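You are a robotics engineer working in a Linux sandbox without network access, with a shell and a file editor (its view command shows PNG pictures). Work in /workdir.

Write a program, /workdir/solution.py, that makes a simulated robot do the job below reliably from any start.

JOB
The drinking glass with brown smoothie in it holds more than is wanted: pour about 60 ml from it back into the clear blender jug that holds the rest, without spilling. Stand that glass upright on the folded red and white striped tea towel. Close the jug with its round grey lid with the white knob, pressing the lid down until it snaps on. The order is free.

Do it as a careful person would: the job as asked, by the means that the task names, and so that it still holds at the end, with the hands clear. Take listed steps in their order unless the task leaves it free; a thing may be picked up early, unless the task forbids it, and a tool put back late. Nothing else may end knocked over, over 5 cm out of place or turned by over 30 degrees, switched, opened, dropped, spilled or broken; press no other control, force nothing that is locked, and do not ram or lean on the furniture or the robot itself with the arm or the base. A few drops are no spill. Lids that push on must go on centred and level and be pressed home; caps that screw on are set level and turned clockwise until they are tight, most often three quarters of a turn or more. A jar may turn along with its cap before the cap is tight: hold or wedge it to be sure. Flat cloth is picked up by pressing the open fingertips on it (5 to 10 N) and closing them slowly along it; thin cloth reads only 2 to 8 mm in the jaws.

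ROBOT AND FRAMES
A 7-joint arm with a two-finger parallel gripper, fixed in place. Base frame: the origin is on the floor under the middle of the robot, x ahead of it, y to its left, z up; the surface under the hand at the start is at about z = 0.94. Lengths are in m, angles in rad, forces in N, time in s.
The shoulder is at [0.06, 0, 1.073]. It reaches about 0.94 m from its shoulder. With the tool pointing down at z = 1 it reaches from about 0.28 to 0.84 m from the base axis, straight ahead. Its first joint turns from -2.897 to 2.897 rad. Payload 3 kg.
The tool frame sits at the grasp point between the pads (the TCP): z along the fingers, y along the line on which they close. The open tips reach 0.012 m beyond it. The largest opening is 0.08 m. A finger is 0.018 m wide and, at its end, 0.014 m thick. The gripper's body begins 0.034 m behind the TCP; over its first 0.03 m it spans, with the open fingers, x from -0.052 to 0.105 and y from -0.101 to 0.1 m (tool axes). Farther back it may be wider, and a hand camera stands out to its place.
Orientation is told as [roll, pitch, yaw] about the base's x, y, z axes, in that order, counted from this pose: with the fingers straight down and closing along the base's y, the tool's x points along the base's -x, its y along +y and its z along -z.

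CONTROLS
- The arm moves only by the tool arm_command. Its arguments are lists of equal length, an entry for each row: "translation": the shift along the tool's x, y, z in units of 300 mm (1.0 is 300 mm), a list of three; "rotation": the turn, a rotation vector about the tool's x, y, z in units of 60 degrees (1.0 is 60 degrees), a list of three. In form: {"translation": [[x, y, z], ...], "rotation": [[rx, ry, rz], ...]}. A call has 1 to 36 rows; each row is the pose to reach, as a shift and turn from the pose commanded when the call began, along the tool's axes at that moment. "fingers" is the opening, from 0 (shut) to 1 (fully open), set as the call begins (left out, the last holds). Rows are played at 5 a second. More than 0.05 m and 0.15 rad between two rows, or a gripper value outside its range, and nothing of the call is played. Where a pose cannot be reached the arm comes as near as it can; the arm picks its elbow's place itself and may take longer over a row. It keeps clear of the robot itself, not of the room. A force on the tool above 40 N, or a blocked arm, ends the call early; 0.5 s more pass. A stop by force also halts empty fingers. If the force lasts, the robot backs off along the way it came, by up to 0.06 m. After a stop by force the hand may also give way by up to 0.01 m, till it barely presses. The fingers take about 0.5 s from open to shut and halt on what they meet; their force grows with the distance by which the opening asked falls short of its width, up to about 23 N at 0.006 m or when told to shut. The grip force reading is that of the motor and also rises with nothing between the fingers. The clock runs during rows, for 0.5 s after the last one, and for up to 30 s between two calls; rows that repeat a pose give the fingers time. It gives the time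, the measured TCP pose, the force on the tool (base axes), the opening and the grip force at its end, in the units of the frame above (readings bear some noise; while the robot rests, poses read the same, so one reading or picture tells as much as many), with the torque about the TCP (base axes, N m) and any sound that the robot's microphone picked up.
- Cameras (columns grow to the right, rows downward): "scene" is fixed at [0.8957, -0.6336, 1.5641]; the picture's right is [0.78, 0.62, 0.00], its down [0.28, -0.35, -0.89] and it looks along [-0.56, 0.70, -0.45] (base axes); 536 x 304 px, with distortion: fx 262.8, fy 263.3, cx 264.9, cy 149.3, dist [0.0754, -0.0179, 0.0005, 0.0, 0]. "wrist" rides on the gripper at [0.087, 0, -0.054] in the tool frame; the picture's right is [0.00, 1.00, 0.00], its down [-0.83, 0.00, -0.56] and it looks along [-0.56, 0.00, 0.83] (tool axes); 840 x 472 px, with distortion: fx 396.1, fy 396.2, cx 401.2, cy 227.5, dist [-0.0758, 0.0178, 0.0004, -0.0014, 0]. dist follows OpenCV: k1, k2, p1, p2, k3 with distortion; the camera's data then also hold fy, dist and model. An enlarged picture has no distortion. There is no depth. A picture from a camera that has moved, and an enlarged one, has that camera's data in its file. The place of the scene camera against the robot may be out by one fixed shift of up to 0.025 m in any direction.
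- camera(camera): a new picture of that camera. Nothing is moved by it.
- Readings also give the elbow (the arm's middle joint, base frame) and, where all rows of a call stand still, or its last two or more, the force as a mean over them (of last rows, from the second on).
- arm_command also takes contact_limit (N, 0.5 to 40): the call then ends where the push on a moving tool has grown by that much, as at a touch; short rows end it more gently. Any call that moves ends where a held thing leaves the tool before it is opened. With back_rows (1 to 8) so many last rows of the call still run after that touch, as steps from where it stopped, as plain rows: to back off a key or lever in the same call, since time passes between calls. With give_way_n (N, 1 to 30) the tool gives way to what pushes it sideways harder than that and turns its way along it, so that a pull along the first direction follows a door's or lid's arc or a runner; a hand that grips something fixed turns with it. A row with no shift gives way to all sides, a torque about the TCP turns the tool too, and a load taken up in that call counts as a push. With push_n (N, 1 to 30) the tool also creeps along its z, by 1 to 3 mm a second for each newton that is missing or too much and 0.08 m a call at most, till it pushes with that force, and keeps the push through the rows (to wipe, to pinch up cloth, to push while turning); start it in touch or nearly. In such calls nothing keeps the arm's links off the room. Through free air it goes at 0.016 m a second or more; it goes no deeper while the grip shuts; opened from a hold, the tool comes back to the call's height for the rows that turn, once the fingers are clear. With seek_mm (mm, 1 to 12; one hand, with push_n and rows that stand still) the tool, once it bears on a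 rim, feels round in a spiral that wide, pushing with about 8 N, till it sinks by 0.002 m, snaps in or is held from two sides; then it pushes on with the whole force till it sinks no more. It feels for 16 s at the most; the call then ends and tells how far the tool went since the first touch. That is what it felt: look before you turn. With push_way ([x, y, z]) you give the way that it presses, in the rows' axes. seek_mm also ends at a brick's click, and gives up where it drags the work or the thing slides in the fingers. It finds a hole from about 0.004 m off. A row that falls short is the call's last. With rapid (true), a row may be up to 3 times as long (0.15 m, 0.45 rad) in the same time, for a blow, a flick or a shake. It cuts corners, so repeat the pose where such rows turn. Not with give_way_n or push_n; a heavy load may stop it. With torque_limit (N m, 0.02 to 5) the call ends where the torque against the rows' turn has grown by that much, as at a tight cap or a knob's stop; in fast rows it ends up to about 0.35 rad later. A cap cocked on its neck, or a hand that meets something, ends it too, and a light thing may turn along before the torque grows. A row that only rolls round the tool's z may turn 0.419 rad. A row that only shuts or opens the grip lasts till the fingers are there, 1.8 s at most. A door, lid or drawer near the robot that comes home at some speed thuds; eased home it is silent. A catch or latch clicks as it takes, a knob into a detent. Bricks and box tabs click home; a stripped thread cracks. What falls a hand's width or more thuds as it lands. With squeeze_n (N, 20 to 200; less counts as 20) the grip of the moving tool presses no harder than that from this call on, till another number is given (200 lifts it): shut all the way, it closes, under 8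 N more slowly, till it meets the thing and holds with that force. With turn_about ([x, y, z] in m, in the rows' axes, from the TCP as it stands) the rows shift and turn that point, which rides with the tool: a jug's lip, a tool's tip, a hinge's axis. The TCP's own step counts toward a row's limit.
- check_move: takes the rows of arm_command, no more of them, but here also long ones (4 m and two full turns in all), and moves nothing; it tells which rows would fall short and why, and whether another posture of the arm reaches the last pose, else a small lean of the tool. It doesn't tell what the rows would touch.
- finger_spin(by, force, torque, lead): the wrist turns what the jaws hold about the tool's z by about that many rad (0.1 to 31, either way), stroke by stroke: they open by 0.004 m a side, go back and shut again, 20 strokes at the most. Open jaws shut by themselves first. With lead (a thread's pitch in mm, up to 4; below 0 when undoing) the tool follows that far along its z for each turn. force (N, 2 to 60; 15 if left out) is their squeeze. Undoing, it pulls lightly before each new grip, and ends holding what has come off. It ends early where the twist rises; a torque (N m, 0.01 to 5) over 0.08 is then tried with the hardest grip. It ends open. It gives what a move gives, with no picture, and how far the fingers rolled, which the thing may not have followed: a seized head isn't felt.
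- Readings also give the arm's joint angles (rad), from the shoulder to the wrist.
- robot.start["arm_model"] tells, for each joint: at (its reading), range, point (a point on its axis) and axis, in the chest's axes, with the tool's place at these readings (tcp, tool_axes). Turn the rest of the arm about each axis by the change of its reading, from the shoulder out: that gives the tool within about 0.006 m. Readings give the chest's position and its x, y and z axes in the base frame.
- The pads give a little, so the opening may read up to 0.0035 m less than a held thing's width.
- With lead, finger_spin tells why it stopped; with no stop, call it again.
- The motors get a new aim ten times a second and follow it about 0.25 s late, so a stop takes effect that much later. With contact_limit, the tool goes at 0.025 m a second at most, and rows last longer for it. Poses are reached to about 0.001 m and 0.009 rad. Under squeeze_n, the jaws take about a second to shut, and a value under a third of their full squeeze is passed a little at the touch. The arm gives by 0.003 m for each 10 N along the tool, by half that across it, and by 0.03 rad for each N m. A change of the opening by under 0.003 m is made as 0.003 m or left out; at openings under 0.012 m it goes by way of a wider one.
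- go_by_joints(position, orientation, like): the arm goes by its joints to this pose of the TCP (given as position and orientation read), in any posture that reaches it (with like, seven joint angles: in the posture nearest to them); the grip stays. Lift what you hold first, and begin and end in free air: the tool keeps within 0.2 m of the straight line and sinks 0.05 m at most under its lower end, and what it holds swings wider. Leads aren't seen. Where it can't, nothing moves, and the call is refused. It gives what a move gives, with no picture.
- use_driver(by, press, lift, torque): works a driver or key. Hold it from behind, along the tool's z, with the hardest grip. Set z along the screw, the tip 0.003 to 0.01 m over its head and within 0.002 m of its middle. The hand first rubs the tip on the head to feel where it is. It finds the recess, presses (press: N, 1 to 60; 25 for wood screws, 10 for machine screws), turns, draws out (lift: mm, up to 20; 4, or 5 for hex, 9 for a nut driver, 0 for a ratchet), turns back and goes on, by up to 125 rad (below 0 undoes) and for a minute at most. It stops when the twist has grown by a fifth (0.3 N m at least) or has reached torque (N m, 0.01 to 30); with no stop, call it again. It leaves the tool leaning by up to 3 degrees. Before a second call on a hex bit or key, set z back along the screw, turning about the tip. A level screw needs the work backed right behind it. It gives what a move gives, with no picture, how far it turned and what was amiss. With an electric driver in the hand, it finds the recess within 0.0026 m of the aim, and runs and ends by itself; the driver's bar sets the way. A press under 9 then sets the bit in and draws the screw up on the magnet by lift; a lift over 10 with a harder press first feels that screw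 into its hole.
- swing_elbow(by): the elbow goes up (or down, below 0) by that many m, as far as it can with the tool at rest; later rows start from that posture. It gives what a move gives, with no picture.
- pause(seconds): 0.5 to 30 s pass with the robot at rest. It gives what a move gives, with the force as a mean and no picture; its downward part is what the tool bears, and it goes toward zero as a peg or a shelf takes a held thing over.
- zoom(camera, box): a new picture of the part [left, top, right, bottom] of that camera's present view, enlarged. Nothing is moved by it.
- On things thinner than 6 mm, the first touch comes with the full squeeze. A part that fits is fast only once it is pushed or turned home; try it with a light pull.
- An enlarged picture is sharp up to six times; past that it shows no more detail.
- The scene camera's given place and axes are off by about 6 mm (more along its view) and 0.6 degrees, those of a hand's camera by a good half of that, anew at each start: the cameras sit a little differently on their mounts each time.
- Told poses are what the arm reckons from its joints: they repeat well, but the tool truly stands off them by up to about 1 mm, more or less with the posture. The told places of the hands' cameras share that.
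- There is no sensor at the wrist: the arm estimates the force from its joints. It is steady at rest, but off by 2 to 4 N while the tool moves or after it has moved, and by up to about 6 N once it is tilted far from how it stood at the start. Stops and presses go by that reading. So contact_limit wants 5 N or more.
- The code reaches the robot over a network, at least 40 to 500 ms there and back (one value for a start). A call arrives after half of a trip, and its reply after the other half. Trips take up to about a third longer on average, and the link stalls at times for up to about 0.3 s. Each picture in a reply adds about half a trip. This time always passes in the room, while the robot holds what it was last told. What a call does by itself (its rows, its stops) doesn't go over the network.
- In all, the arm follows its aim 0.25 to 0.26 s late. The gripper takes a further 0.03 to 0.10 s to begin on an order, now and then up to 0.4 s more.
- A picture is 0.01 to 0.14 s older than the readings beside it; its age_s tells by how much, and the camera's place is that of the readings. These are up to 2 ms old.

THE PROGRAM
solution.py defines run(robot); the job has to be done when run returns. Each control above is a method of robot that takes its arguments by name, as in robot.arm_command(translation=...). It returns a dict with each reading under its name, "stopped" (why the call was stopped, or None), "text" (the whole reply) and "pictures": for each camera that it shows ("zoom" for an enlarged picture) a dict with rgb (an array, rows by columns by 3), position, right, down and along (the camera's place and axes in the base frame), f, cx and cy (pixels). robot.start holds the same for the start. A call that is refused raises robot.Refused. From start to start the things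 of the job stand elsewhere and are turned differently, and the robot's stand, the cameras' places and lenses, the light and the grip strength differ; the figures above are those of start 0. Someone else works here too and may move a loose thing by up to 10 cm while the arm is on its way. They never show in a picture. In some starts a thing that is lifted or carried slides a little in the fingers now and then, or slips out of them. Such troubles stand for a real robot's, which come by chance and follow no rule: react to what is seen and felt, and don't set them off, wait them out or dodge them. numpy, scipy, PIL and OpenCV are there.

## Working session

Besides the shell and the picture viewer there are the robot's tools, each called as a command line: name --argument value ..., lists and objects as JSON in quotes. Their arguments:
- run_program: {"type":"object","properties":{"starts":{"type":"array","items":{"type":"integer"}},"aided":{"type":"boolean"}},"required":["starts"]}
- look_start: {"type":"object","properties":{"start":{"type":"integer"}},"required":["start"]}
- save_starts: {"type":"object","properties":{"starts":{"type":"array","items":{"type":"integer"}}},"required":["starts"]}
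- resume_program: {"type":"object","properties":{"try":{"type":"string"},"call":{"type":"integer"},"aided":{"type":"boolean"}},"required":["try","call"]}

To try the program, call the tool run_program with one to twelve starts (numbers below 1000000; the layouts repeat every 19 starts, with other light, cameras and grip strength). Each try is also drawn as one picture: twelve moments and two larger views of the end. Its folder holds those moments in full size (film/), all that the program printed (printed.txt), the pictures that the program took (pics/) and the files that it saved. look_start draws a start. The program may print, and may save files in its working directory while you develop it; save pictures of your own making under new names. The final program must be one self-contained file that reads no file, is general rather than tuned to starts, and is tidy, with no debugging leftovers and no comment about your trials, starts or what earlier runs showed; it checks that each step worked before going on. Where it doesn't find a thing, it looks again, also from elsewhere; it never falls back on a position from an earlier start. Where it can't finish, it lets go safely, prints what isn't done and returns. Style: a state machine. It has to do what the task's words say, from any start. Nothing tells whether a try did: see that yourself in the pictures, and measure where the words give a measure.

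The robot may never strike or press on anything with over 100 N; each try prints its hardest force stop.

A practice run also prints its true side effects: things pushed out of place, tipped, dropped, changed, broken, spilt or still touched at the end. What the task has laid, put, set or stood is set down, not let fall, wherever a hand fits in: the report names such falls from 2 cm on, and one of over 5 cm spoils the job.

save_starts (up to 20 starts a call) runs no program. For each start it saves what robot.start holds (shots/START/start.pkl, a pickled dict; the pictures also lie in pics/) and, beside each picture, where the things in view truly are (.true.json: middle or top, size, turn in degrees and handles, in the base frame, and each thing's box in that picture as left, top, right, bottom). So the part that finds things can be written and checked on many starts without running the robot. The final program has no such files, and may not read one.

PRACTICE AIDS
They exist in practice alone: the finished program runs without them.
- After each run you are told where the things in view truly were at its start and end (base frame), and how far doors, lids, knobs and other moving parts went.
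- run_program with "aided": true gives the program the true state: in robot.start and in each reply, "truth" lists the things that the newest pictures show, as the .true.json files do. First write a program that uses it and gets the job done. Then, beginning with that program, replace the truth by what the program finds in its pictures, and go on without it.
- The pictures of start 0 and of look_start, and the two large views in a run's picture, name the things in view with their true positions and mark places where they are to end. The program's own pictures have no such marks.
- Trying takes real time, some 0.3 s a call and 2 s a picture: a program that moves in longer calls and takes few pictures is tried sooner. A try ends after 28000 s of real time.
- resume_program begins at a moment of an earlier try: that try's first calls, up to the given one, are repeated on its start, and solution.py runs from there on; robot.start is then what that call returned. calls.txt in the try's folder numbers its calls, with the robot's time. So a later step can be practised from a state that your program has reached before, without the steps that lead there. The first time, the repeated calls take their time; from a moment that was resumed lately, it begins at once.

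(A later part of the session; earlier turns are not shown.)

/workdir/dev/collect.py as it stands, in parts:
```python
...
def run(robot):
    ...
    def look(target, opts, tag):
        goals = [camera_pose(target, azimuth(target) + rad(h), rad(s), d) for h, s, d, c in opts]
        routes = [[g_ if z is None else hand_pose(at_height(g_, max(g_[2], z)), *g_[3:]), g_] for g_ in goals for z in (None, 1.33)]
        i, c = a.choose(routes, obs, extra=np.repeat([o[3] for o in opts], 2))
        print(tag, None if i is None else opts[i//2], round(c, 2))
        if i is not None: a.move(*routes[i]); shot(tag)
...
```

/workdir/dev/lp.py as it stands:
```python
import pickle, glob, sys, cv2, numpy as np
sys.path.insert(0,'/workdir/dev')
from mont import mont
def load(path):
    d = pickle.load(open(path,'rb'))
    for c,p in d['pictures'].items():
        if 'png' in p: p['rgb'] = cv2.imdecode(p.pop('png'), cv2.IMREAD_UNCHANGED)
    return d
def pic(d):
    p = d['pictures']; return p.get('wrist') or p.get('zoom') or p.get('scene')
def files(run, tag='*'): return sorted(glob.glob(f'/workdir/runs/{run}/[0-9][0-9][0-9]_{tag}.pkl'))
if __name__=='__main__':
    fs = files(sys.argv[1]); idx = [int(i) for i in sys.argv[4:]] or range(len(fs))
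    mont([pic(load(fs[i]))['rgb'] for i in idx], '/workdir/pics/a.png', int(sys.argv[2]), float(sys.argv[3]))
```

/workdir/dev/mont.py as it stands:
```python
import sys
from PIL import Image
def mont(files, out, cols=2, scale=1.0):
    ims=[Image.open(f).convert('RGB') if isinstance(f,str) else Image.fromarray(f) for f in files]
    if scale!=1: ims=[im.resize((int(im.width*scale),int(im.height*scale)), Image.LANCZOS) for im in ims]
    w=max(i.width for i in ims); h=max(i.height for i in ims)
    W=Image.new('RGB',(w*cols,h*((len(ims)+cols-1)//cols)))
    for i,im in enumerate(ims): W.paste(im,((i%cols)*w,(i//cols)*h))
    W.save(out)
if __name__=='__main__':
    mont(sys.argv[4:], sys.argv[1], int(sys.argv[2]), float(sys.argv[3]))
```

run_program --starts '[19,20,21,22,23,24,25,26,27,28]' --aided true

```text
start 19: the program ran to its end; ended at 23 s after 18 calls; force stops 0; side effects: none; picture: runs/008_start19/film.png
truly, at the start (base frame, m): patterned glass middle [0.73, -0.153, 0.997], turned 69.0 degrees; blender jug middle [0.546, 0.227, 1.063], turned -81.0 degrees; folded tea towel middle [0.445, -0.024, 0.948], turned -146.0 degrees
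truly, at the end (base frame, m): patterned glass middle [0.73, -0.153, 0.997], turned 69.0 degrees; blender jug middle [0.546, 0.227, 1.063], turned -81.0 degrees; folded tea towel middle [0.445, -0.024, 0.948], turned -146.0 degrees; blender lid middle [0.58, -0.27, 0.964], turned -90.0 degrees; spinach leaf middle [0.568, -0.374, 0.959], turned 21.0 degrees; spinach leaf middle [0.567, -0.441, 0.959], turned 38.0 degrees; spinach leaf middle [0.493, -0.413, 0.96], turned -101.0 degrees; wooden board middle [0.535, -0.472, 0.948], turned -90.0 degrees; jabuticaba berry middle [0.714, -0.444, 0.957], turned 146.0 degrees; jabuticaba berry middle [0.733, -0.428, 0.957], turned 98.0 degrees; spinach leaf middle [0.584, -0.488, 0.96], turned -128.0 degrees; berry dish middle [0.735, -0.455, 0.96], turned -90.0 degrees; jabuticaba berry middle [0.753, -0.439, 0.956], turned 52.0 degrees; jabuticaba berry middle [0.734, -0.458, 0.956], turned -88.0 degrees; jabuticaba berry middle [0.715, -0.475, 0.956], turned -167.0 degrees; jabuticaba berry middle [0.735, -0.484, 0.957], turned -41.0 degrees
jug (120, 90, 0.31, 0.0) 0.36
glass (65, 85, 0.36, 0.08333333333333333) 0.38
lid 100 0.28
lid 100 0.1

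start 20: the program ran to its end; ended at 26 s after 18 calls; force stops 0; side effects: none; picture: runs/008_start20/film.png
truly, at the start (base frame, m): patterned glass middle [0.761, -0.256, 0.997], turned 23.0 degrees; blender jug middle [0.369, 0.252, 1.063], turned 75.0 degrees; folded tea towel middle [0.403, -0.044, 0.948], turned 78.0 degrees
truly, at the end (base frame, m): patterned glass middle [0.761, -0.256, 0.997], turned 23.0 degrees; blender jug middle [0.369, 0.252, 1.063], turned 75.0 degrees; folded tea towel middle [0.403, -0.044, 0.948], turned 78.0 degrees; blender lid middle [0.58, -0.32, 0.964], turned -90.0 degrees; spinach leaf middle [0.568, -0.424, 0.959], turned 21.0 degrees; spinach leaf middle [0.567, -0.491, 0.959], turned 38.0 degrees; spinach leaf middle [0.493, -0.463, 0.96], turned -101.0 degrees; wooden board middle [0.535, -0.522, 0.948], turned -90.0 degrees; jabuticaba berry middle [0.714, -0.494, 0.957], turned 146.0 degrees; jabuticaba berry middle [0.733, -0.478, 0.957], turned 98.0 degrees; spinach leaf middle [0.584, -0.538, 0.96], turned -128.0 degrees; berry dish middle [0.735, -0.505, 0.96], turned -90.0 degrees; jabuticaba berry middle [0.753, -0.489, 0.956], turned 52.0 degrees; jabuticaba berry middle [0.734, -0.508, 0.956], turned -88.0 degrees; jabuticaba berry middle [0.715, -0.525, 0.956], turned -167.0 degrees; jabuticaba berry middle [0.735, -0.534, 0.957], turned -41.0 degrees
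truly, parts that move: drive coupling turns from 0 (shut) to 360 (open) degrees: 0 at the start, 0 to 0 on the way, 0 at the end; blender speed dial turns from 0 (shut) to 135 (open) degrees: 0 at the start, 0 to 0 on the way, 0 at the end
jug (160, 90, 0.31, 0.0) 0.27
glass (65, 85, 0.3, 0.08333333333333333) 0.58
lid 100 0.3
lid 100 0.11

start 21: the program ran to its end; ended at 30 s after 18 calls; force stops 0; side effects: none; picture: runs/008_start21/film.png
truly, at the start (base frame, m): patterned glass middle [0.887, -0.204, 0.997], turned 75.0 degrees; blender jug middle [0.486, 0.262, 1.063], turned -11.0 degrees; folded tea towel middle [0.573, -0.045, 0.948], turned 5.0 degrees
truly, at the end (base frame, m): patterned glass middle [0.887, -0.204, 0.997], turned 75.0 degrees; blender jug middle [0.486, 0.262, 1.063], turned -11.0 degrees; folded tea towel middle [0.573, -0.045, 0.948], turned 5.0 degrees; blender lid middle [0.58, -0.27, 0.964], turned -90.0 degrees; spinach leaf middle [0.568, -0.374, 0.959], turned 21.0 degrees; spinach leaf middle [0.567, -0.441, 0.959], turned 38.0 degrees; spinach leaf middle [0.493, -0.413, 0.96], turned -101.0 degrees; wooden board middle [0.535, -0.472, 0.948], turned -90.0 degrees; jabuticaba berry middle [0.714, -0.444, 0.957], turned 146.0 degrees; jabuticaba berry middle [0.733, -0.428, 0.957], turned 98.0 degrees; spinach leaf middle [0.584, -0.488, 0.96], turned -128.0 degrees; berry dish middle [0.735, -0.455, 0.96], turned -90.0 degrees; jabuticaba berry middle [0.753, -0.439, 0.956], turned 52.0 degrees; jabuticaba berry middle [0.734, -0.458, 0.956], turned -88.0 degrees; jabuticaba berry middle [0.715, -0.475, 0.956], turned -167.0 degrees; jabuticaba berry middle [0.735, -0.484, 0.957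], turned -41.0 degrees
truly, parts that move: drive coupling turns from 0 (shut) to 360 (open) degrees: 0 at the start, 0 to 0 on the way, 0 at the end; pulse button slides from 0 (shut) to 4 (open) mm: -0 at the start, -0 to -0 on the way, -0 at the end
jug (120, 90, 0.31, 0.0) 0.34
glass (50, 75, 0.36, 1.4166666666666667) 1.79
lid 100 0.41
lid 100 0.1

start 22: the program ran to its end; ended at 29 s after 18 calls; force stops 0; side effects: none; picture: runs/008_start22/film.png
truly, at the start (base frame, m): patterned glass middle [0.863, -0.095, 0.997], turned -165.0 degrees; blender jug middle [0.625, 0.287, 1.063], turned -92.0 degrees; folded tea towel middle [0.677, -0.016, 0.948], turned -80.0 degrees
truly, at the end (base frame, m): patterned glass middle [0.863, -0.095, 0.997], turned -165.0 degrees; blender jug middle [0.625, 0.287, 1.063], turned -92.0 degrees; folded tea towel middle [0.677, -0.016, 0.948], turned -80.0 degrees; blender lid middle [0.63, -0.22, 0.964], turned -90.0 degrees; spinach leaf middle [0.618, -0.324, 0.959], turned 21.0 degrees; spinach leaf middle [0.617, -0.391, 0.959], turned 38.0 degrees; spinach leaf middle [0.543, -0.363, 0.96], turned -101.0 degrees; wooden board middle [0.585, -0.422, 0.948], turned -90.0 degrees; jabuticaba berry middle [0.764, -0.394, 0.957], turned 146.0 degrees; jabuticaba berry middle [0.783, -0.378, 0.957], turned 98.0 degrees; spinach leaf middle [0.634, -0.438, 0.96], turned -128.0 degrees; berry dish middle [0.785, -0.405, 0.96], turned -90.0 degrees; jabuticaba berry middle [0.803, -0.389, 0.956], turned 52.0 degrees; jabuticaba berry middle [0.784, -0.408, 0.956], turned -88.0 degrees; jabuticaba berry middle [0.765, -0.425, 0.956], turned -167.0 degrees; jabuticaba berry middle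 [0.784, -0.435, 0.957], turned -41.0 degrees
jug (100, 90, 0.31, 0.0) 0.49
glass (65, 85, 0.3, 0.08333333333333333) 0.35
lid 100 0.38
lid 100 0.11

start 23: the program ran to its end; ended at 21 s after 18 calls; force stops 0; side effects: none; picture: runs/008_start23/film.png
truly, at the start (base frame, m): patterned glass middle [0.643, -0.038, 0.997], turned 58.0 degrees; blender jug middle [0.435, 0.225, 1.063], turned 133.0 degrees; folded tea towel middle [0.294, -0.213, 0.948], turned -113.0 degrees; drive coupling middle [0.55, 0.525, 1.081], turned to 0.0 degrees (shut 0.0, open 360.0)
truly, at the end (base frame, m): patterned glass middle [0.643, -0.038, 0.997], turned 58.0 degrees; blender jug middle [0.435, 0.225, 1.063], turned 133.0 degrees; folded tea towel middle [0.294, -0.213, 0.948], turned -113.0 degrees; blender lid middle [0.58, -0.32, 0.964], turned -90.0 degrees; spinach leaf middle [0.568, -0.424, 0.959], turned 21.0 degrees; spinach leaf middle [0.567, -0.491, 0.959], turned 38.0 degrees; spinach leaf middle [0.493, -0.463, 0.96], turned -101.0 degrees; wooden board middle [0.535, -0.522, 0.948], turned -90.0 degrees; jabuticaba berry middle [0.714, -0.494, 0.957], turned 146.0 degrees; jabuticaba berry middle [0.733, -0.478, 0.957], turned 98.0 degrees; spinach leaf middle [0.584, -0.538, 0.96], turned -128.0 degrees; berry dish middle [0.735, -0.505, 0.96], turned -90.0 degrees; jabuticaba berry middle [0.753, -0.489, 0.956], turned 52.0 degrees; jabuticaba berry middle [0.734, -0.508, 0.956], turned -88.0 degrees; jabuticaba berry middle [0.715, -0.525, 0.956], turned -167.0 degrees; jabuticaba berry middle [0.735, -0.534, 0.957], turned -41.0 degrees
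truly, parts that move: drive coupling turns from 0 (shut) to 360 (open) degrees: 0 at the start, 0 to 0 on the way, 0 at the end; pulse button slides from 0 (shut) to 4 (open) mm: -0 at the start, -0 to -0 on the way, -0 at the end; blender speed dial turns from 0 (shut) to 135 (open) degrees: 0 at the start, 0 to 0 on the way, 0 at the end
jug (140, 90, 0.31, 0.0) 0.25
glass (65, 85, 0.36, 0.08333333333333333) 0.48
lid 100 0.29
lid 100 0.11

start 24: the program ran to its end; ended at 25 s after 18 calls; force stops 0; side effects: none; picture: runs/008_start24/film.png
truly, at the start (base frame, m): patterned glass middle [0.592, -0.1, 0.997], turned 174.0 degrees; blender jug middle [0.399, 0.342, 1.063], turned 70.0 degrees; folded tea towel middle [0.383, -0.203, 0.948], turned -167.0 degrees
truly, at the end (base frame, m): patterned glass middle [0.592, -0.1, 0.997], turned 174.0 degrees; blender jug middle [0.399, 0.342, 1.063], turned 70.0 degrees; folded tea towel middle [0.383, -0.203, 0.948], turned -167.0 degrees; blender lid middle [0.58, -0.27, 0.964], turned -90.0 degrees; spinach leaf middle [0.568, -0.374, 0.959], turned 21.0 degrees; spinach leaf middle [0.567, -0.441, 0.959], turned 38.0 degrees; spinach leaf middle [0.493, -0.413, 0.96], turned -101.0 degrees; wooden board middle [0.535, -0.472, 0.948], turned -90.0 degrees; jabuticaba berry middle [0.714, -0.444, 0.957], turned 146.0 degrees; jabuticaba berry middle [0.733, -0.428, 0.957], turned 98.0 degrees; spinach leaf middle [0.584, -0.488, 0.96], turned -128.0 degrees; berry dish middle [0.735, -0.455, 0.96], turned -90.0 degrees; jabuticaba berry middle [0.753, -0.439, 0.956], turned 52.0 degrees; jabuticaba berry middle [0.734, -0.458, 0.956], turned -88.0 degrees; jabuticaba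 berry middle [0.715, -0.475, 0.956], turned -167.0 degrees; jabuticaba berry middle [0.735, -0.484, 0.957], turned -41.0 degrees
truly, parts that move: drive coupling turns from 0 (shut) to 360 (open) degrees: 0 at the start, 0 to 0 on the way, 0 at the end; pulse button slides from 0 (shut) to 4 (open) mm: -0 at the start, -0 to -0 on the way, -0 at the end; blender speed dial turns from 0 (shut) to 135 (open) degrees: 0 at the start, 0 to 0 on the way, 0 at the end
jug (140, 90, 0.31, 0.0) 0.31
glass (65, 85, 0.36, 0.08333333333333333) 0.6
lid 100 0.29
lid 100 0.1

start 25: the program ran to its end; ended at 25 s after 18 calls; force stops 0; side effects: none; picture: runs/008_start25/film.png
truly, at the start (base frame, m): patterned glass middle [0.612, 0.06, 0.997], turned -68.0 degrees; blender jug middle [0.537, 0.285, 1.063], turned 48.0 degrees; folded tea towel middle [0.365, -0.084, 0.948], turned 164.0 degrees
truly, at the end (base frame, m): patterned glass middle [0.612, 0.06, 0.997], turned -68.0 degrees; blender jug middle [0.537, 0.285, 1.063], turned 48.0 degrees; folded tea towel middle [0.365, -0.084, 0.948], turned 164.0 degrees; blender lid middle [0.58, -0.27, 0.964], turned -90.0 degrees; spinach leaf middle [0.568, -0.374, 0.959], turned 21.0 degrees; spinach leaf middle [0.567, -0.441, 0.959], turned 38.0 degrees; spinach leaf middle [0.493, -0.413, 0.96], turned -101.0 degrees; wooden board middle [0.535, -0.472, 0.948], turned -90.0 degrees; jabuticaba berry middle [0.714, -0.444, 0.957], turned 146.0 degrees; jabuticaba berry middle [0.733, -0.428, 0.957], turned 98.0 degrees; spinach leaf middle [0.584, -0.488, 0.96], turned -128.0 degrees; berry dish middle [0.735, -0.455, 0.96], turned -90.0 degrees; jabuticaba berry middle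 [0.753, -0.439, 0.956], turned 52.0 degrees; jabuticaba berry middle [0.734, -0.458, 0.956], turned -88.0 degrees; jabuticaba berry middle [0.715, -0.475, 0.956], turned -167.0 degrees; jabuticaba berry middle [0.734, -0.484, 0.957], turned -41.0 degrees
truly, parts that move: drive coupling turns from 0 (shut) to 360 (open) degrees: 0 at the start, 0 to 0 on the way, 0 at the end; pulse button slides from 0 (shut) to 4 (open) mm: -0 at the start, -0 to -0 on the way, -0 at the end
jug (100, 90, 0.31, 0.0) 0.44
glass (65, 85, 0.36, 0.08333333333333333) 0.38
lid 100 0.29
lid 100 0.1

start 26: the program ran to its end; ended at 16 s after 12 calls; force stops 0; side effects: none; picture: runs/008_start26/film.png
truly, at the start (base frame, m): patterned glass middle [0.884, 0.13, 0.997], turned -57.0 degrees; blender jug middle [0.513, 0.361, 1.063], turned -31.0 degrees; folded tea towel middle [0.411, 0.001, 0.948], turned 159.0 degrees
truly, at the end (base frame, m): patterned glass middle [0.884, 0.13, 0.997], turned -57.0 degrees; blender jug middle [0.513, 0.361, 1.063], turned -31.0 degrees; folded tea towel middle [0.411, 0.001, 0.948], turned 159.0 degrees; banana middle [0.849, 0.274, 1.037], turned -90.0 degrees; banana middle [0.886, 0.273, 1.007], turned -90.0 degrees; banana middle [0.804, 0.289, 1.026], turned -90.0 degrees; banana middle [0.827, 0.272, 0.98], turned -90.0 degrees; banana middle [0.943, 0.315, 1.006], turned -90.0 degrees; banana middle [0.868, 0.292, 0.975], turned -90.0 degrees; banana middle [0.786, 0.297, 0.981], turned -90.0 degrees; banana middle [0.775, 0.34, 1.024], turned -90.0 degrees; banana crown middle [0.872, 0.365, 1.032], turned -90.0 degrees; banana middle [0.925, 0.329, 0.975], turned -90.0 degrees; banana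 middle [0.777, 0.37, 0.979], turned -90.0 degrees; banana middle [0.797, 0.425, 0.98], turned -90.0 degrees
truly, parts that move: drive coupling turns from 0 (shut) to 360 (open) degrees: 0 at the start, 0 to 0 on the way, 0 at the end; blender speed dial turns from 0 (shut) to 135 (open) degrees: 0 at the start, 0 to 0 on the way, 0 at the end
jug (100, 90, 0.31, 0.0) 0.43
glass (50, 85, 0.3, 0.16666666666666666) 0.95

start 27: the program ran to its end; ended at 30 s after 18 calls; force stops 0; side effects: none; picture: runs/008_start27/film.png
truly, at the start (base frame, m): patterned glass middle [0.721, -0.183, 0.997], turned -101.0 degrees; blender jug middle [0.596, 0.351, 1.063], turned 69.0 degrees; folded tea towel middle [0.515, 0.042, 0.948], turned 126.0 degrees
truly, at the end (base frame, m): patterned glass middle [0.721, -0.183, 0.997], turned -101.0 degrees; blender jug middle [0.596, 0.351, 1.063], turned 69.0 degrees; folded tea towel middle [0.515, 0.042, 0.948], turned 126.0 degrees; blender lid middle [0.58, -0.27, 0.964], turned -90.0 degrees; spinach leaf middle [0.568, -0.374, 0.959], turned 21.0 degrees; spinach leaf middle [0.567, -0.441, 0.959], turned 38.0 degrees; spinach leaf middle [0.493, -0.413, 0.96], turned -101.0 degrees; wooden board middle [0.535, -0.472, 0.948], turned -90.0 degrees; jabuticaba berry middle [0.714, -0.444, 0.957], turned 146.0 degrees; jabuticaba berry middle [0.733, -0.428, 0.957], turned 98.0 degrees; spinach leaf middle [0.584, -0.488, 0.96], turned -128.0 degrees; berry dish middle [0.735, -0.455, 0.96], turned -90.0 degrees; jabuticaba berry middle [0.753, -0.439, 0.956], turned 52.0 degrees; jabuticaba berry middle [0.734, -0.458, 0.956], turned -88.0 degrees; jabuticaba berry middle [0.715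, -0.475, 0.956], turned -167.0 degrees; jabuticaba berry middle [0.735, -0.484, 0.957], turned -41.0 degrees
truly, parts that move: drive coupling turns from 0 (shut) to 360 (open) degrees: 0 at the start, 0 to 0 on the way, 0 at the end
jug (80, 90, 0.31, 0.0) 0.53
glass (65, 85, 0.36, 0.08333333333333333) 0.29
lid 100 0.29
lid 100 0.11

start 28: the program crashed; ended at 21 s after 14 calls; force stops 0; side effects: none; picture: runs/008_start28/film.png
truly, at the start (base frame, m): patterned glass middle [0.421, -0.563, 0.997], turned 20.0 degrees; blender jug middle [0.675, -0.154, 1.063], turned -42.0 degrees; folded tea towel middle [0.272, -0.148, 0.948], turned 53.0 degrees
truly, at the end (base frame, m): patterned glass middle [0.421, -0.563, 0.997], turned 20.0 degrees; blender jug middle [0.675, -0.154, 1.063], turned -42.0 degrees; folded tea towel middle [0.272, -0.148, 0.948], turned 53.0 degrees; blender lid middle [0.219, -0.601, 0.964], turned -135.0 degrees; spinach leaf middle [0.137, -0.666, 0.959], turned -24.0 degrees; jabuticaba berry middle [0.216, -0.821, 0.957], turned 53.0 degrees; jabuticaba berry middle [0.191, -0.818, 0.957], turned 101.0 degrees; jabuticaba berry middle [0.222, -0.843, 0.956], turned 7.0 degrees; berry dish middle [0.198, -0.841, 0.96], turned -135.0 degrees; wooden board middle [0.045, -0.712, 0.948], turned -135.0 degrees; jabuticaba berry middle [0.196, -0.843, 0.956], turned -133.0 degrees
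truly, parts that move: kitchen light dimmer knob turns from 0 (shut) to 270 (open) degrees: 270 at the start, 270 to 270 on the way, 270 at the end; drive coupling turns from 0 (shut) to 360 (open) degrees: 0 at the start, 0 to 0 on the way, 0 at the end; pulse button slides from 0 (shut) to 4 (open) mm: -0 at the start, -0 to -0 on the way, -0 at the end; blender speed dial turns from 0 (shut) to 135 (open) degrees: 0 at the start, 0 to 0 on the way, 0 at the end
jug (60, 90, 0.31, 0.0) 0.83
glass (35, 75, 0.36, 1.6666666666666667) 1.92
Traceback (most recent call last):
  File "solution.py", line 440, in run
    print('lid', opts[i], round(c, 2)); a.move(*routes[i]); shot('lid')
                 ~~~~^^^
TypeError: list indices must be integers or slices, not NoneType
```

```bash
cd /workdir && tail -4 runs/008_start28/trace.txt; sed -i "s/print('lid', opts\[i\], round(c, 2)); a.move(\*routes\[i\]); shot('lid')/if i is not None: a.move(*routes[i]); shot('lid')/; s/print(tag, None if i is None else opts\[i\/\/2\], round(c, 2))/pass/" dev/collect.py; cat src/10* src/20* src/30* src/40* dev/log.py dev/collect.py > solution.py; python3 dev/lp.py 008_start21 3 0.8
```

```text
arm_command n=15 {} t=19.7 p=[0.3208, -0.5214, 1.236] F=[-2.5, -0.3, 1.9] gap=0.08 q=[-2.525, -0.531, 1.033, 2.073, 1.34, 1.216, 1.625]  
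picture 5 glass
check_move would fall short: row 16, 17, 18, 19, 20, 21, 22, 23, 24, 25, 26, 27, 28, 29, 30, 31, 32, 33, 34, 35, 36 (row 16: joint 1, 7 at its end (1 is at the shoulder); short by 0.004 m and 2.531 rad; another posture of the arm reaches the last pose)
check_move would fall short: row 18, 19, 20, 21, 22, 23, 24, 25, 26, 27, 28, 29, 30, 31, 32, 33, 34, 35, 36 (row 18: joint 1, 7 at its end (1 is at the shoulder); short by 0.003 m and 2.531 rad; another posture of the arm reaches the last pose)
```

View /workdir/pics/a.png

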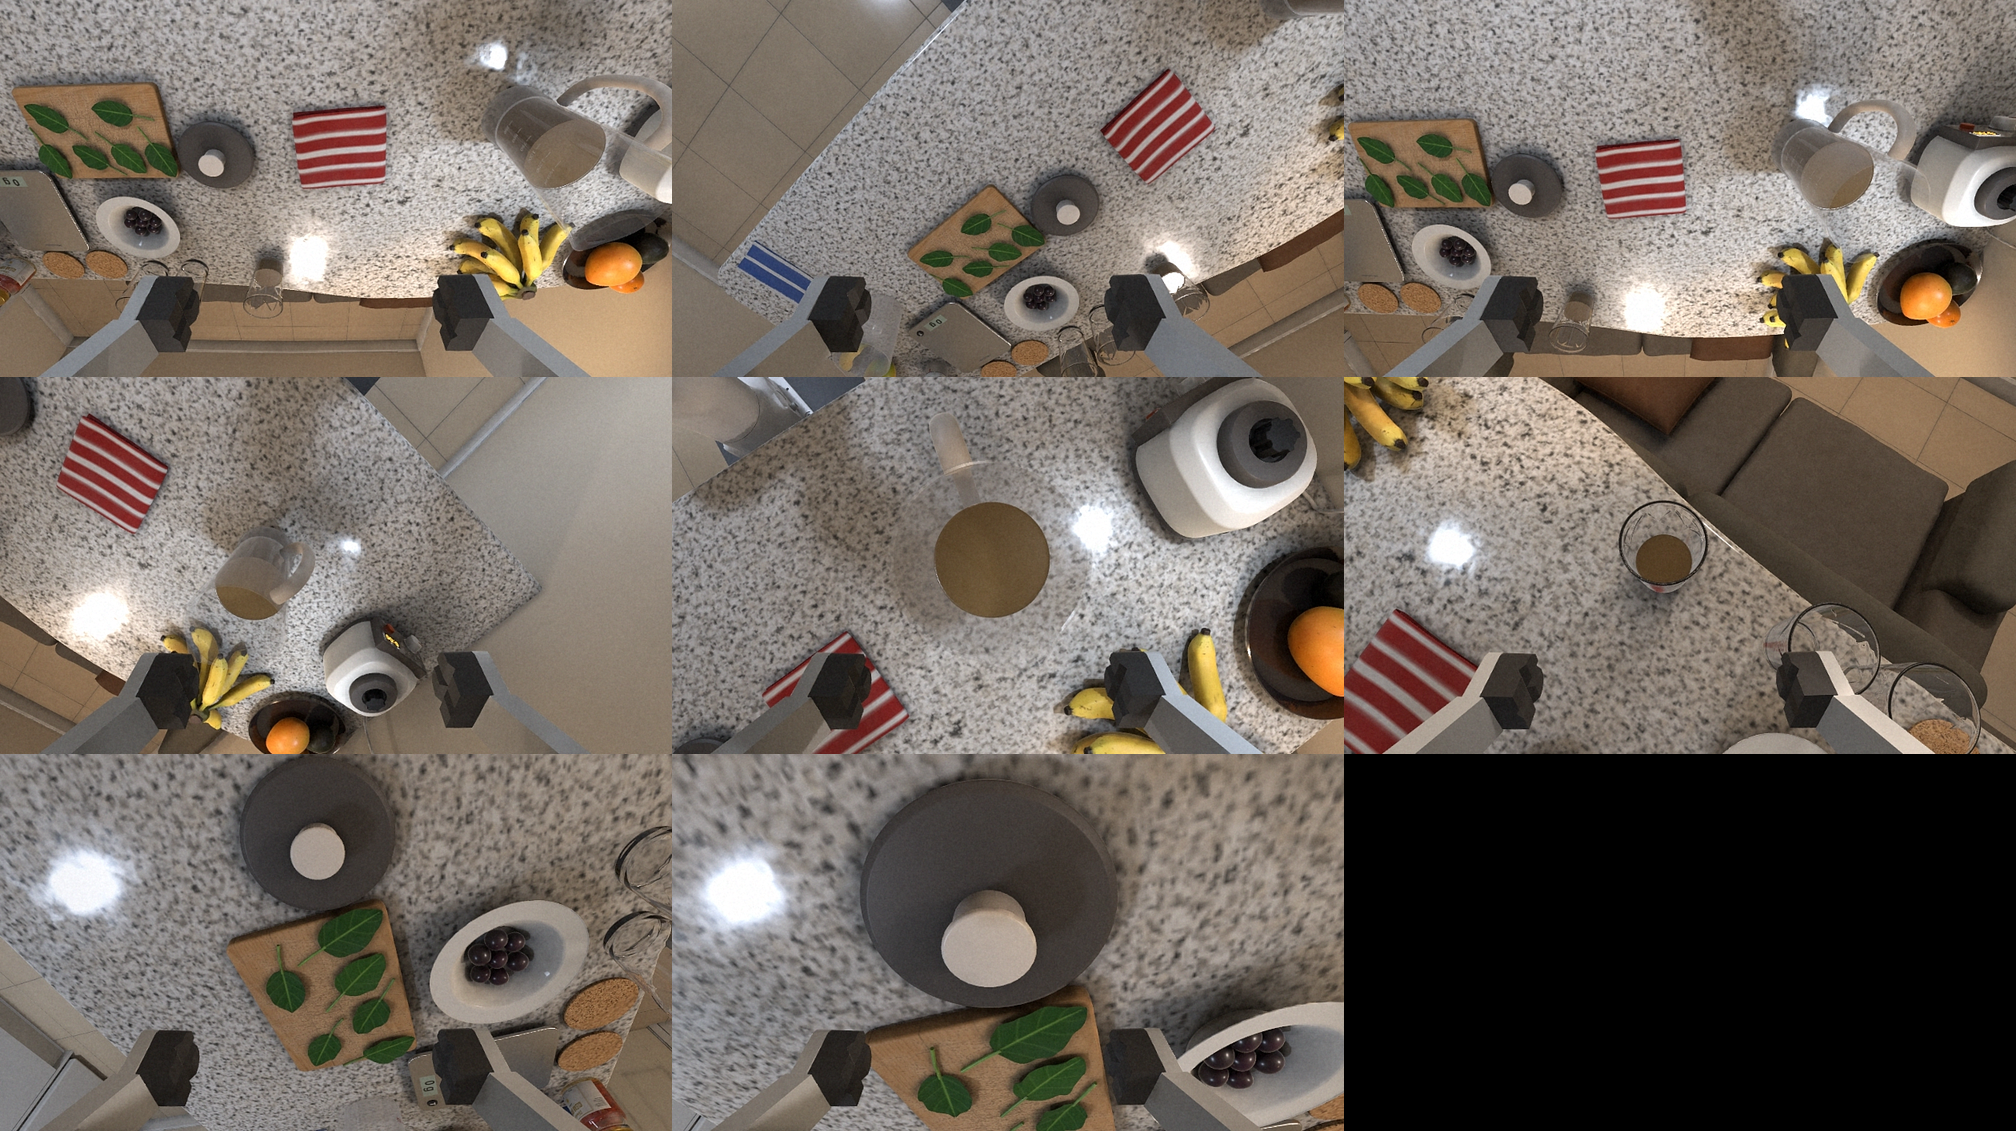

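run_program --starts '[29,30,31,32,33,34,35,36,37]' --aided true

```text
start 29: the program ran to its end; ended at 25 s after 18 calls; force stops 0; side effects: none; picture: runs/009_start29/film.png
truly, at the start (base frame, m): patterned glass middle [0.817, 0.04, 0.997], turned -153.0 degrees; blender jug middle [0.547, 0.137, 1.063], turned 99.0 degrees; folded tea towel middle [0.436, -0.234, 0.948], turned -78.0 degrees
truly, at the end (base frame, m): patterned glass middle [0.817, 0.04, 0.997], turned -153.0 degrees; blender jug middle [0.547, 0.137, 1.063], turned 99.0 degrees; folded tea towel middle [0.436, -0.234, 0.948], turned -78.0 degrees; blender lid middle [0.63, -0.32, 0.964], turned -90.0 degrees; spinach leaf middle [0.618, -0.424, 0.959], turned 21.0 degrees; spinach leaf middle [0.617, -0.491, 0.959], turned 38.0 degrees; spinach leaf middle [0.543, -0.463, 0.96], turned -101.0 degrees; wooden board middle [0.585, -0.522, 0.948], turned -90.0 degrees; jabuticaba berry middle [0.764, -0.494, 0.957], turned 146.0 degrees; jabuticaba berry middle [0.783, -0.478, 0.957], turned 98.0 degrees; spinach leaf middle [0.634, -0.538, 0.96], turned -128.0 degrees; berry dish middle [0.785, -0.505, 0.96], turned -90.0 degrees; jabuticaba berry middle [0.803, -0.489, 0.956], turned 52.0 degrees; jabuticaba berry middle [0.784, -0.508, 0.956], turned -88.0 degrees; jabuticaba berry middle [0.765, -0.525, 0.956], turned -167.0 degrees; jabuticaba berry middle [0.784, -0.535, 0.957], turned -41.0 degrees
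truly, parts that move: drive coupling turns from 0 (shut) to 360 (open) degrees: 0 at the start, 0 to 0 on the way, 0 at the end

start 30: the program ran to its end; ended at 21 s after 18 calls; force stops 0; side effects: none; picture: runs/009_start30/film.png
truly, at the start (base frame, m): patterned glass middle [0.904, -0.026, 0.997], turned -3.0 degrees; blender jug middle [0.42, 0.233, 1.063], turned 22.0 degrees; folded tea towel middle [0.292, -0.168, 0.948], turned 2.0 degrees
truly, at the end (base frame, m): patterned glass middle [0.904, -0.026, 0.997], turned -3.0 degrees; blender jug middle [0.42, 0.233, 1.063], turned 22.0 degrees; folded tea towel middle [0.292, -0.168, 0.948], turned 2.0 degrees; blender lid middle [0.58, -0.32, 0.964], turned -90.0 degrees; spinach leaf middle [0.568, -0.424, 0.959], turned 21.0 degrees; spinach leaf middle [0.567, -0.491, 0.959], turned 38.0 degrees; spinach leaf middle [0.493, -0.463, 0.96], turned -101.0 degrees; wooden board middle [0.535, -0.522, 0.948], turned -90.0 degrees; jabuticaba berry middle [0.714, -0.494, 0.957], turned 146.0 degrees; jabuticaba berry middle [0.733, -0.478, 0.957], turned 98.0 degrees; spinach leaf middle [0.584, -0.538, 0.96], turned -128.0 degrees; berry dish middle [0.735, -0.505, 0.96], turned -90.0 degrees; jabuticaba berry middle [0.753, -0.489, 0.956], turned 52.0 degrees; jabuticaba berry middle [0.734, -0.508, 0.956], turned -88.0 degrees; jabuticaba berry middle [0.715, -0.525, 0.956], turned -167.0 degrees; jabuticaba berry middle [0.735, -0.534, 0.957], turned -41.0 degrees
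truly, parts that move: drive coupling turns from 0 (shut) to 360 (open) degrees: 0 at the start, 0 to 0 on the way, 0 at the end; pulse button slides from 0 (shut) to 4 (open) mm: -0 at the start, -0 to -0 on the way, -0 at the end; blender speed dial turns from 0 (shut) to 135 (open) degrees: 0 at the start, 0 to 0 on the way, 0 at the end

start 31: the program ran to its end; ended at 23 s after 18 calls; force stops 0; side effects: none; picture: runs/009_start31/film.png
truly, at the start (base frame, m): patterned glass middle [0.872, 0.012, 0.997], turned 35.0 degrees; blender jug middle [0.547, 0.181, 1.063], turned 17.0 degrees; folded tea towel middle [0.288, 0.119, 0.948], turned 123.0 degrees
truly, at the end (base frame, m): patterned glass middle [0.872, 0.012, 0.997], turned 35.0 degrees; blender jug middle [0.547, 0.181, 1.063], turned 17.0 degrees; folded tea towel middle [0.288, 0.119, 0.948], turned 123.0 degrees; blender lid middle [0.58, -0.27, 0.964], turned -90.0 degrees; spinach leaf middle [0.568, -0.374, 0.959], turned 21.0 degrees; spinach leaf middle [0.567, -0.441, 0.959], turned 38.0 degrees; spinach leaf middle [0.493, -0.413, 0.96], turned -101.0 degrees; wooden board middle [0.535, -0.472, 0.948], turned -90.0 degrees; jabuticaba berry middle [0.714, -0.444, 0.957], turned 146.0 degrees; jabuticaba berry middle [0.733, -0.428, 0.957], turned 98.0 degrees; spinach leaf middle [0.584, -0.488, 0.96], turned -128.0 degrees; berry dish middle [0.735, -0.455, 0.96], turned -90.0 degrees; jabuticaba berry middle [0.753, -0.439, 0.956], turned 52.0 degrees; jabuticaba berry middle [0.734, -0.458, 0.956], turned -88.0 degrees; jabuticaba berry middle [0.715, -0.475, 0.956], turned -167.0 degrees; jabuticaba berry middle [0.734, -0.484, 0.957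], turned -41.0 degrees

start 32: the program ran to its end; ended at 25 s after 18 calls; force stops 0; side effects: none; picture: runs/009_start32/film.png
truly, at the start (base frame, m): patterned glass middle [0.79, -0.166, 0.997], turned -85.0 degrees; blender jug middle [0.346, 0.173, 1.063], turned 29.0 degrees; folded tea towel middle [0.374, -0.184, 0.948], turned -81.0 degrees
truly, at the end (base frame, m): patterned glass middle [0.79, -0.166, 0.997], turned -85.0 degrees; blender jug middle [0.346, 0.173, 1.063], turned 29.0 degrees; folded tea towel middle [0.374, -0.184, 0.948], turned -81.0 degrees; blender lid middle [0.58, -0.27, 0.964], turned -90.0 degrees; spinach leaf middle [0.568, -0.374, 0.959], turned 21.0 degrees; spinach leaf middle [0.567, -0.441, 0.959], turned 38.0 degrees; spinach leaf middle [0.493, -0.413, 0.96], turned -101.0 degrees; wooden board middle [0.535, -0.472, 0.948], turned -90.0 degrees; jabuticaba berry middle [0.714, -0.444, 0.957], turned 146.0 degrees; jabuticaba berry middle [0.733, -0.428, 0.957], turned 98.0 degrees; spinach leaf middle [0.584, -0.488, 0.96], turned -128.0 degrees; berry dish middle [0.735, -0.455, 0.96], turned -90.0 degrees; jabuticaba berry middle [0.753, -0.439, 0.956], turned 52.0 degrees; jabuticaba berry middle [0.734, -0.458, 0.956], turned -88.0 degrees; jabuticaba berry middle [0.715, -0.475, 0.956], turned -167.0 degrees; jabuticaba berry middle [0.735, -0.484, 0.957], turned -41.0 degrees

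start 33: the program ran to its end; ended at 26 s after 18 calls; force stops 0; side effects: none; picture: runs/009_start33/film.png
truly, at the start (base frame, m): patterned glass middle [0.909, -0.321, 0.997], turned 8.0 degrees; blender jug middle [0.388, 0.227, 1.063], turned 133.0 degrees; folded tea towel middle [0.594, -0.083, 0.948], turned 61.0 degrees
truly, at the end (base frame, m): patterned glass middle [0.909, -0.321, 0.997], turned 8.0 degrees; blender jug middle [0.388, 0.227, 1.063], turned 133.0 degrees; folded tea towel middle [0.594, -0.083, 0.948], turned 61.0 degrees; blender lid middle [0.58, -0.32, 0.964], turned -90.0 degrees; spinach leaf middle [0.568, -0.424, 0.959], turned 21.0 degrees; spinach leaf middle [0.567, -0.491, 0.959], turned 38.0 degrees; spinach leaf middle [0.493, -0.463, 0.96], turned -101.0 degrees; wooden board middle [0.535, -0.522, 0.948], turned -90.0 degrees; jabuticaba berry middle [0.714, -0.494, 0.957], turned 146.0 degrees; jabuticaba berry middle [0.733, -0.478, 0.957], turned 98.0 degrees; spinach leaf middle [0.584, -0.538, 0.96], turned -128.0 degrees; berry dish middle [0.735, -0.505, 0.96], turned -90.0 degrees; jabuticaba berry middle [0.753, -0.489, 0.956], turned 52.0 degrees; jabuticaba berry middle [0.734, -0.508, 0.956], turned -88.0 degrees; jabuticaba berry middle [0.715, -0.525, 0.956], turned -167.0 degrees; jabuticaba berry middle [0.735, -0.534, 0.957], turned -41.0 degrees
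truly, parts that move: drive coupling turns from 0 (shut) to 360 (open) degrees: 0 at the start, 0 to 0 on the way, 0 at the end; blender speed dial turns from 0 (shut) to 135 (open) degrees: 0 at the start, 0 to 0 on the way, 0 at the end

start 34: the program ran to its end; ended at 22 s after 18 calls; force stops 0; side effects: none; picture: runs/009_start34/film.png
truly, at the start (base frame, m): patterned glass middle [0.807, 0.081, 0.997], turned 114.0 degrees; blender jug middle [0.615, 0.381, 1.063], turned -101.0 degrees; folded tea towel middle [0.38, 0.096, 0.948], turned 58.0 degrees
truly, at the end (base frame, m): patterned glass middle [0.807, 0.081, 0.997], turned 114.0 degrees; blender jug middle [0.615, 0.381, 1.063], turned -101.0 degrees; folded tea towel middle [0.38, 0.096, 0.948], turned 58.0 degrees; blender lid middle [0.63, -0.22, 0.964], turned -90.0 degrees; spinach leaf middle [0.618, -0.324, 0.959], turned 21.0 degrees; spinach leaf middle [0.617, -0.391, 0.959], turned 38.0 degrees; spinach leaf middle [0.543, -0.363, 0.96], turned -101.0 degrees; wooden board middle [0.585, -0.422, 0.948], turned -90.0 degrees; jabuticaba berry middle [0.764, -0.394, 0.957], turned 146.0 degrees; jabuticaba berry middle [0.783, -0.378, 0.957], turned 98.0 degrees; spinach leaf middle [0.634, -0.438, 0.96], turned -128.0 degrees; berry dish middle [0.785, -0.405, 0.96], turned -90.0 degrees; jabuticaba berry middle [0.803, -0.389, 0.956], turned 52.0 degrees; jabuticaba berry middle [0.784, -0.408, 0.956], turned -88.0 degrees; jabuticaba berry middle [0.784, -0.435, 0.957], turned -41.0 degrees; jabuticaba berry middle [0.806, -0.418, 0.957], turned 1.0 degrees
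truly, parts that move: drive coupling turns from 0 (shut) to 360 (open) degrees: 0 at the start, 0 to 0 on the way, 0 at the end; pulse button slides from 0 (shut) to 4 (open) mm: -0 at the start, -0 to -0 on the way, -0 at the end

start 35: the program ran to its end; ended at 22 s after 18 calls; force stops 0; side effects: none; picture: runs/009_start35/film.png
truly, at the start (base frame, m): patterned glass middle [0.603, -0.117, 0.997], turned -91.0 degrees; blender jug middle [0.452, 0.253, 1.063], turned 145.0 degrees; folded tea towel middle [0.277, -0.249, 0.948], turned -54.0 degrees
truly, at the end (base frame, m): patterned glass middle [0.603, -0.117, 0.997], turned -91.0 degrees; blender jug middle [0.452, 0.253, 1.063], turned 145.0 degrees; folded tea towel middle [0.277, -0.249, 0.948], turned -54.0 degrees; blender lid middle [0.58, -0.32, 0.964], turned -90.0 degrees; spinach leaf middle [0.568, -0.424, 0.959], turned 21.0 degrees; spinach leaf middle [0.567, -0.491, 0.959], turned 38.0 degrees; spinach leaf middle [0.493, -0.463, 0.96], turned -101.0 degrees; wooden board middle [0.535, -0.522, 0.948], turned -90.0 degrees; jabuticaba berry middle [0.714, -0.494, 0.957], turned 146.0 degrees; jabuticaba berry middle [0.733, -0.478, 0.957], turned 98.0 degrees; spinach leaf middle [0.584, -0.538, 0.96], turned -128.0 degrees; berry dish middle [0.735, -0.505, 0.96], turned -90.0 degrees; jabuticaba berry middle [0.753, -0.489, 0.956], turned 52.0 degrees; jabuticaba berry middle [0.734, -0.508, 0.956], turned -88.0 degrees; jabuticaba berry middle [0.715, -0.525, 0.956], turned -167.0 degrees; jabuticaba berry middle [0.735, -0.534, 0.957], turned -41.0 degrees
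truly, parts that move: drive coupling turns from 0 (shut) to 360 (open) degrees: 0 at the start, 0 to 0 on the way, 0 at the end; pulse button slides from 0 (shut) to 4 (open) mm: -0 at the start, -0 to -0 on the way, -0 at the end; blender speed dial turns from 0 (shut) to 135 (open) degrees: 0 at the start, 0 to 0 on the way, 0 at the end

start 36: the program ran to its end; ended at 22 s after 12 calls; force stops 0; side effects: none; picture: runs/009_start36/film.png
truly, at the start (base frame, m): patterned glass middle [0.835, 0.082, 0.997], turned 131.0 degrees; blender jug middle [0.364, 0.233, 1.063], turned -119.0 degrees; folded tea towel middle [0.389, -0.077, 0.948], turned 83.0 degrees
truly, at the end (base frame, m): patterned glass middle [0.835, 0.082, 0.997], turned 131.0 degrees; blender jug middle [0.364, 0.233, 1.063], turned -119.0 degrees; folded tea towel middle [0.389, -0.077, 0.948], turned 83.0 degrees; banana middle [0.849, 0.224, 1.037], turned -90.0 degrees; banana middle [0.804, 0.238, 1.026], turned -90.0 degrees; banana middle [0.886, 0.223, 1.007], turned -90.0 degrees; banana middle [0.827, 0.222, 0.98], turned -90.0 degrees; banana middle [0.786, 0.247, 0.981], turned -90.0 degrees; banana middle [0.775, 0.29, 1.024], turned -90.0 degrees; banana middle [0.868, 0.241, 0.975], turned -90.0 degrees; banana middle [0.943, 0.265, 1.006], turned -90.0 degrees; banana middle [0.925, 0.279, 0.975], turned -90.0 degrees; banana middle [0.777, 0.32, 0.979], turned -90.0 degrees
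truly, parts that move: drive coupling turns from 0 (shut) to 360 (open) degrees: 0 at the start, 0 to 0 on the way, 0 at the end; blender speed dial turns from 0 (shut) to 135 (open) degrees: 0 at the start, 0 to 0 on the way, 0 at the end

start 37: the program ran to its end; ended at 20 s after 18 calls; force stops 0; side effects: none; picture: runs/009_start37/film.png
truly, at the start (base frame, m): patterned glass middle [0.866, -0.156, 0.997], turned -57.0 degrees; blender jug middle [0.541, 0.259, 1.063], turned 137.0 degrees; folded tea towel middle [0.565, -0.126, 0.948], turned -127.0 degrees
truly, at the end (base frame, m): blender jug middle [0.541, 0.259, 1.063], turned 137.0 degrees; folded tea towel middle [0.565, -0.126, 0.948], turned -127.0 degrees; blender lid middle [0.58, -0.32, 0.964], turned -90.0 degrees; spinach leaf middle [0.568, -0.424, 0.959], turned 21.0 degrees; spinach leaf middle [0.567, -0.491, 0.959], turned 38.0 degrees; spinach leaf middle [0.493, -0.463, 0.96], turned -101.0 degrees; wooden board middle [0.535, -0.522, 0.948], turned -90.0 degrees; jabuticaba berry middle [0.714, -0.494, 0.957], turned 146.0 degrees; jabuticaba berry middle [0.733, -0.478, 0.957], turned 98.0 degrees; spinach leaf middle [0.584, -0.538, 0.96], turned -128.0 degrees; berry dish middle [0.735, -0.505, 0.96], turned -90.0 degrees; jabuticaba berry middle [0.753, -0.489, 0.956], turned 52.0 degrees; jabuticaba berry middle [0.734, -0.508, 0.956], turned -88.0 degrees; jabuticaba berry middle [0.715, -0.525, 0.956], turned -167.0 degrees; jabuticaba berry middle [0.735, -0.534, 0.957], turned -41.0 degrees; jabuticaba berry middle [0.756, -0.518, 0.957], turned 1.0 degrees
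truly, parts that move: drive coupling turns from 0 (shut) to 360 (open) degrees: 0 at the start, 0 to 0 on the way, 0 at the end; pulse button slides from 0 (shut) to 4 (open) mm: -0 at the start, -0 to -0 on the way, -0 at the end; blender speed dial turns from 0 (shut) to 135 (open) degrees: 0 at the start, 0 to 0 on the way, 0 at the end
```

```bash
cd /workdir && cut -c1-190 runs/008_start28/trace.txt | grep arm_command; for s in 008_start{19,20,21,22,23,24,25,26,27} 009_start{29,30,31,32,33,34,35,36,37}; do echo -n "$s "; grep arm_command runs/$s/trace.txt | sed 's/.*q=\[\([^,]*\), \([^,]*\), \([^,]*\),.*/\1,\2,\3/' | tr '\n' ' '; echo; done
```

```text
arm_command n=9 {} t=2.5 p=[0.3126, -0.2272, 1.4402] F=[-1.1, -1.0, -0.2] gap=0.08 q=[-1.302, -0.304, 0.393, 1.328, 0.103, 2.265, -0.141]  
arm_command n=9 {} t=5.4 p=[0.3996, -0.0003, 1.4398] F=[-2.0, -0.6, 0.2] gap=0.08 q=[-1.058, -0.407, 0.667, 1.325, 0.223, 2.29, -0.318]  
arm_command n=9 {} t=8.3 p=[0.3125, 0.2275, 1.4407] F=[-1.2, -1.2, -0.1] gap=0.08 q=[-0.747, -0.571, 0.789, 1.292, 0.389, 2.368, -0.529]  
arm_command n=28 {} t=15.3 p=[0.6632, -0.1985, 1.2957] F=[-3.0, -0.8, 1.3] gap=0.08 q=[-2.508, -0.59, 1.527, 1.407, 1.208, 1.758, 1.58]  
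arm_command n=15 {} t=19.7 p=[0.3208, -0.5214, 1.236] F=[-2.5, -0.3, 1.9] gap=0.08 q=[-2.525, -0.531, 1.033, 2.073, 1.34, 1.216, 1.625]  
008_start19 -0.286,-0.288,-0.312 -0.017,-0.272,0.012 0.257,-0.295,0.333 0.016,0.337,0.171 -0.332,0.237,-0.192 -0.251,0.075,-0.237 -0.25,0.138,-0.237 
008_start20 0.262,-0.297,0.328 -0.005,-0.272,0.002 -0.276,-0.295,-0.318 0.33,0.155,0.311 -0.36,0.456,-0.312 -0.182,0.169,-0.407 -0.182,0.222,-0.398 
008_start21 -0.276,-0.297,-0.318 -0.01,-0.269,0.005 0.264,-0.291,0.33 0.087,0.279,0.225 -0.401,0.572,-0.161 -0.222,0.073,-0.269 -0.222,0.136,-0.267 
008_start22 -0.407,-0.281,-0.23 -0.127,-0.272,0.091 0.152,-0.304,0.403 0.012,0.543,0.302 -0.374,0.796,0.068 -0.276,0.159,-0.103 -0.269,0.208,-0.106 
008_start23 0.81,-0.274,-0.058 0.553,-0.302,-0.38 0.291,-0.394,-0.651 0.618,0.112,-0.262 0.347,-0.122,-0.684 0.171,0.216,-0.812 0.19,0.288,-0.812 
008_start24 -0.216,-0.298,-0.356 0.045,-0.276,-0.033 0.314,-0.286,0.295 0.38,0.443,0.379 -0.314,-0.223,-0.194 -0.304,0.075,-0.183 -0.302,0.133,-0.187 
008_start25 -0.429,-0.279,-0.215 -0.148,-0.276,0.105 0.131,-0.307,0.415 0.007,0.302,0.351 -0.297,-0.18,0.061 -0.407,0.073,-0.073 -0.401,0.134,-0.082 
008_start26 0.428,-0.281,0.216 0.147,-0.272,-0.105 -0.133,-0.311,-0.412 0.351,0.335,0.016 0.14,0.649,-0.274 
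008_start27 0.438,-0.283,0.206 0.157,-0.274,-0.113 -0.124,-0.311,-0.421 0.38,0.372,-0.044 -0.138,0.255,-0.482 -0.002,0.082,-0.499 -0.014,0.147,-0.487 
009_start29 0.557,-0.274,0.122 0.267,-0.278,-0.188 0.033,-0.333,-0.517 0.265,0.243,-0.262 0.126,0.532,-0.459 0.086,0.394,-0.766 0.106,0.428,-0.728 
009_start30 -0.326,-0.29,-0.286 -0.051,-0.272,0.04 0.222,-0.298,0.356 0.187,0.309,0.365 -0.22,0.545,-0.061 -0.267,0.166,-0.312 -0.265,0.215,-0.307 
009_start31 0.775,-0.272,-0.031 0.469,-0.293,-0.33 0.265,-0.389,-0.641 0.393,0.433,-0.468 0.298,0.63,-0.738 0.513,0.141,-1.061 0.496,0.251,-1.038 
009_start32 -0.464,-0.281,-0.19 -0.182,-0.272,0.129 0.099,-0.311,0.435 -0.016,-0.075,0.408 -0.431,0.45,-0.033 -0.346,0.072,-0.136 -0.342,0.133,-0.141 
009_start33 0.225,-0.297,0.353 -0.04,-0.274,0.026 -0.307,-0.293,-0.298 0.253,0.073,0.312 -0.538,0.754,-0.173 -0.195,0.168,-0.393 -0.195,0.222,-0.382 
009_start34 -0.267,-0.291,-0.328 0.002,-0.271,0.0 0.272,-0.291,0.321 0.168,0.374,0.223 -0.154,0.492,0.017 -0.197,0.159,-0.187 -0.194,0.208,-0.187 
009_start35 0.281,-0.288,0.318 0.01,-0.274,-0.01 -0.26,-0.295,-0.33 0.253,0.206,0.194 -0.255,-0.188,-0.264 -0.274,0.162,-0.305 -0.272,0.213,-0.3 
009_start36 0.393,-0.283,0.241 0.113,-0.272,-0.082 -0.164,-0.309,-0.391 0.312,-0.052,0.185 -0.019,0.599,-0.171 
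009_start37 -0.391,-0.286,-0.241 -0.113,-0.271,0.08 0.164,-0.302,0.394 0.054,0.394,0.337 -0.312,0.572,-0.087 -0.332,0.155,-0.243 -0.326,0.209,-0.241 
```

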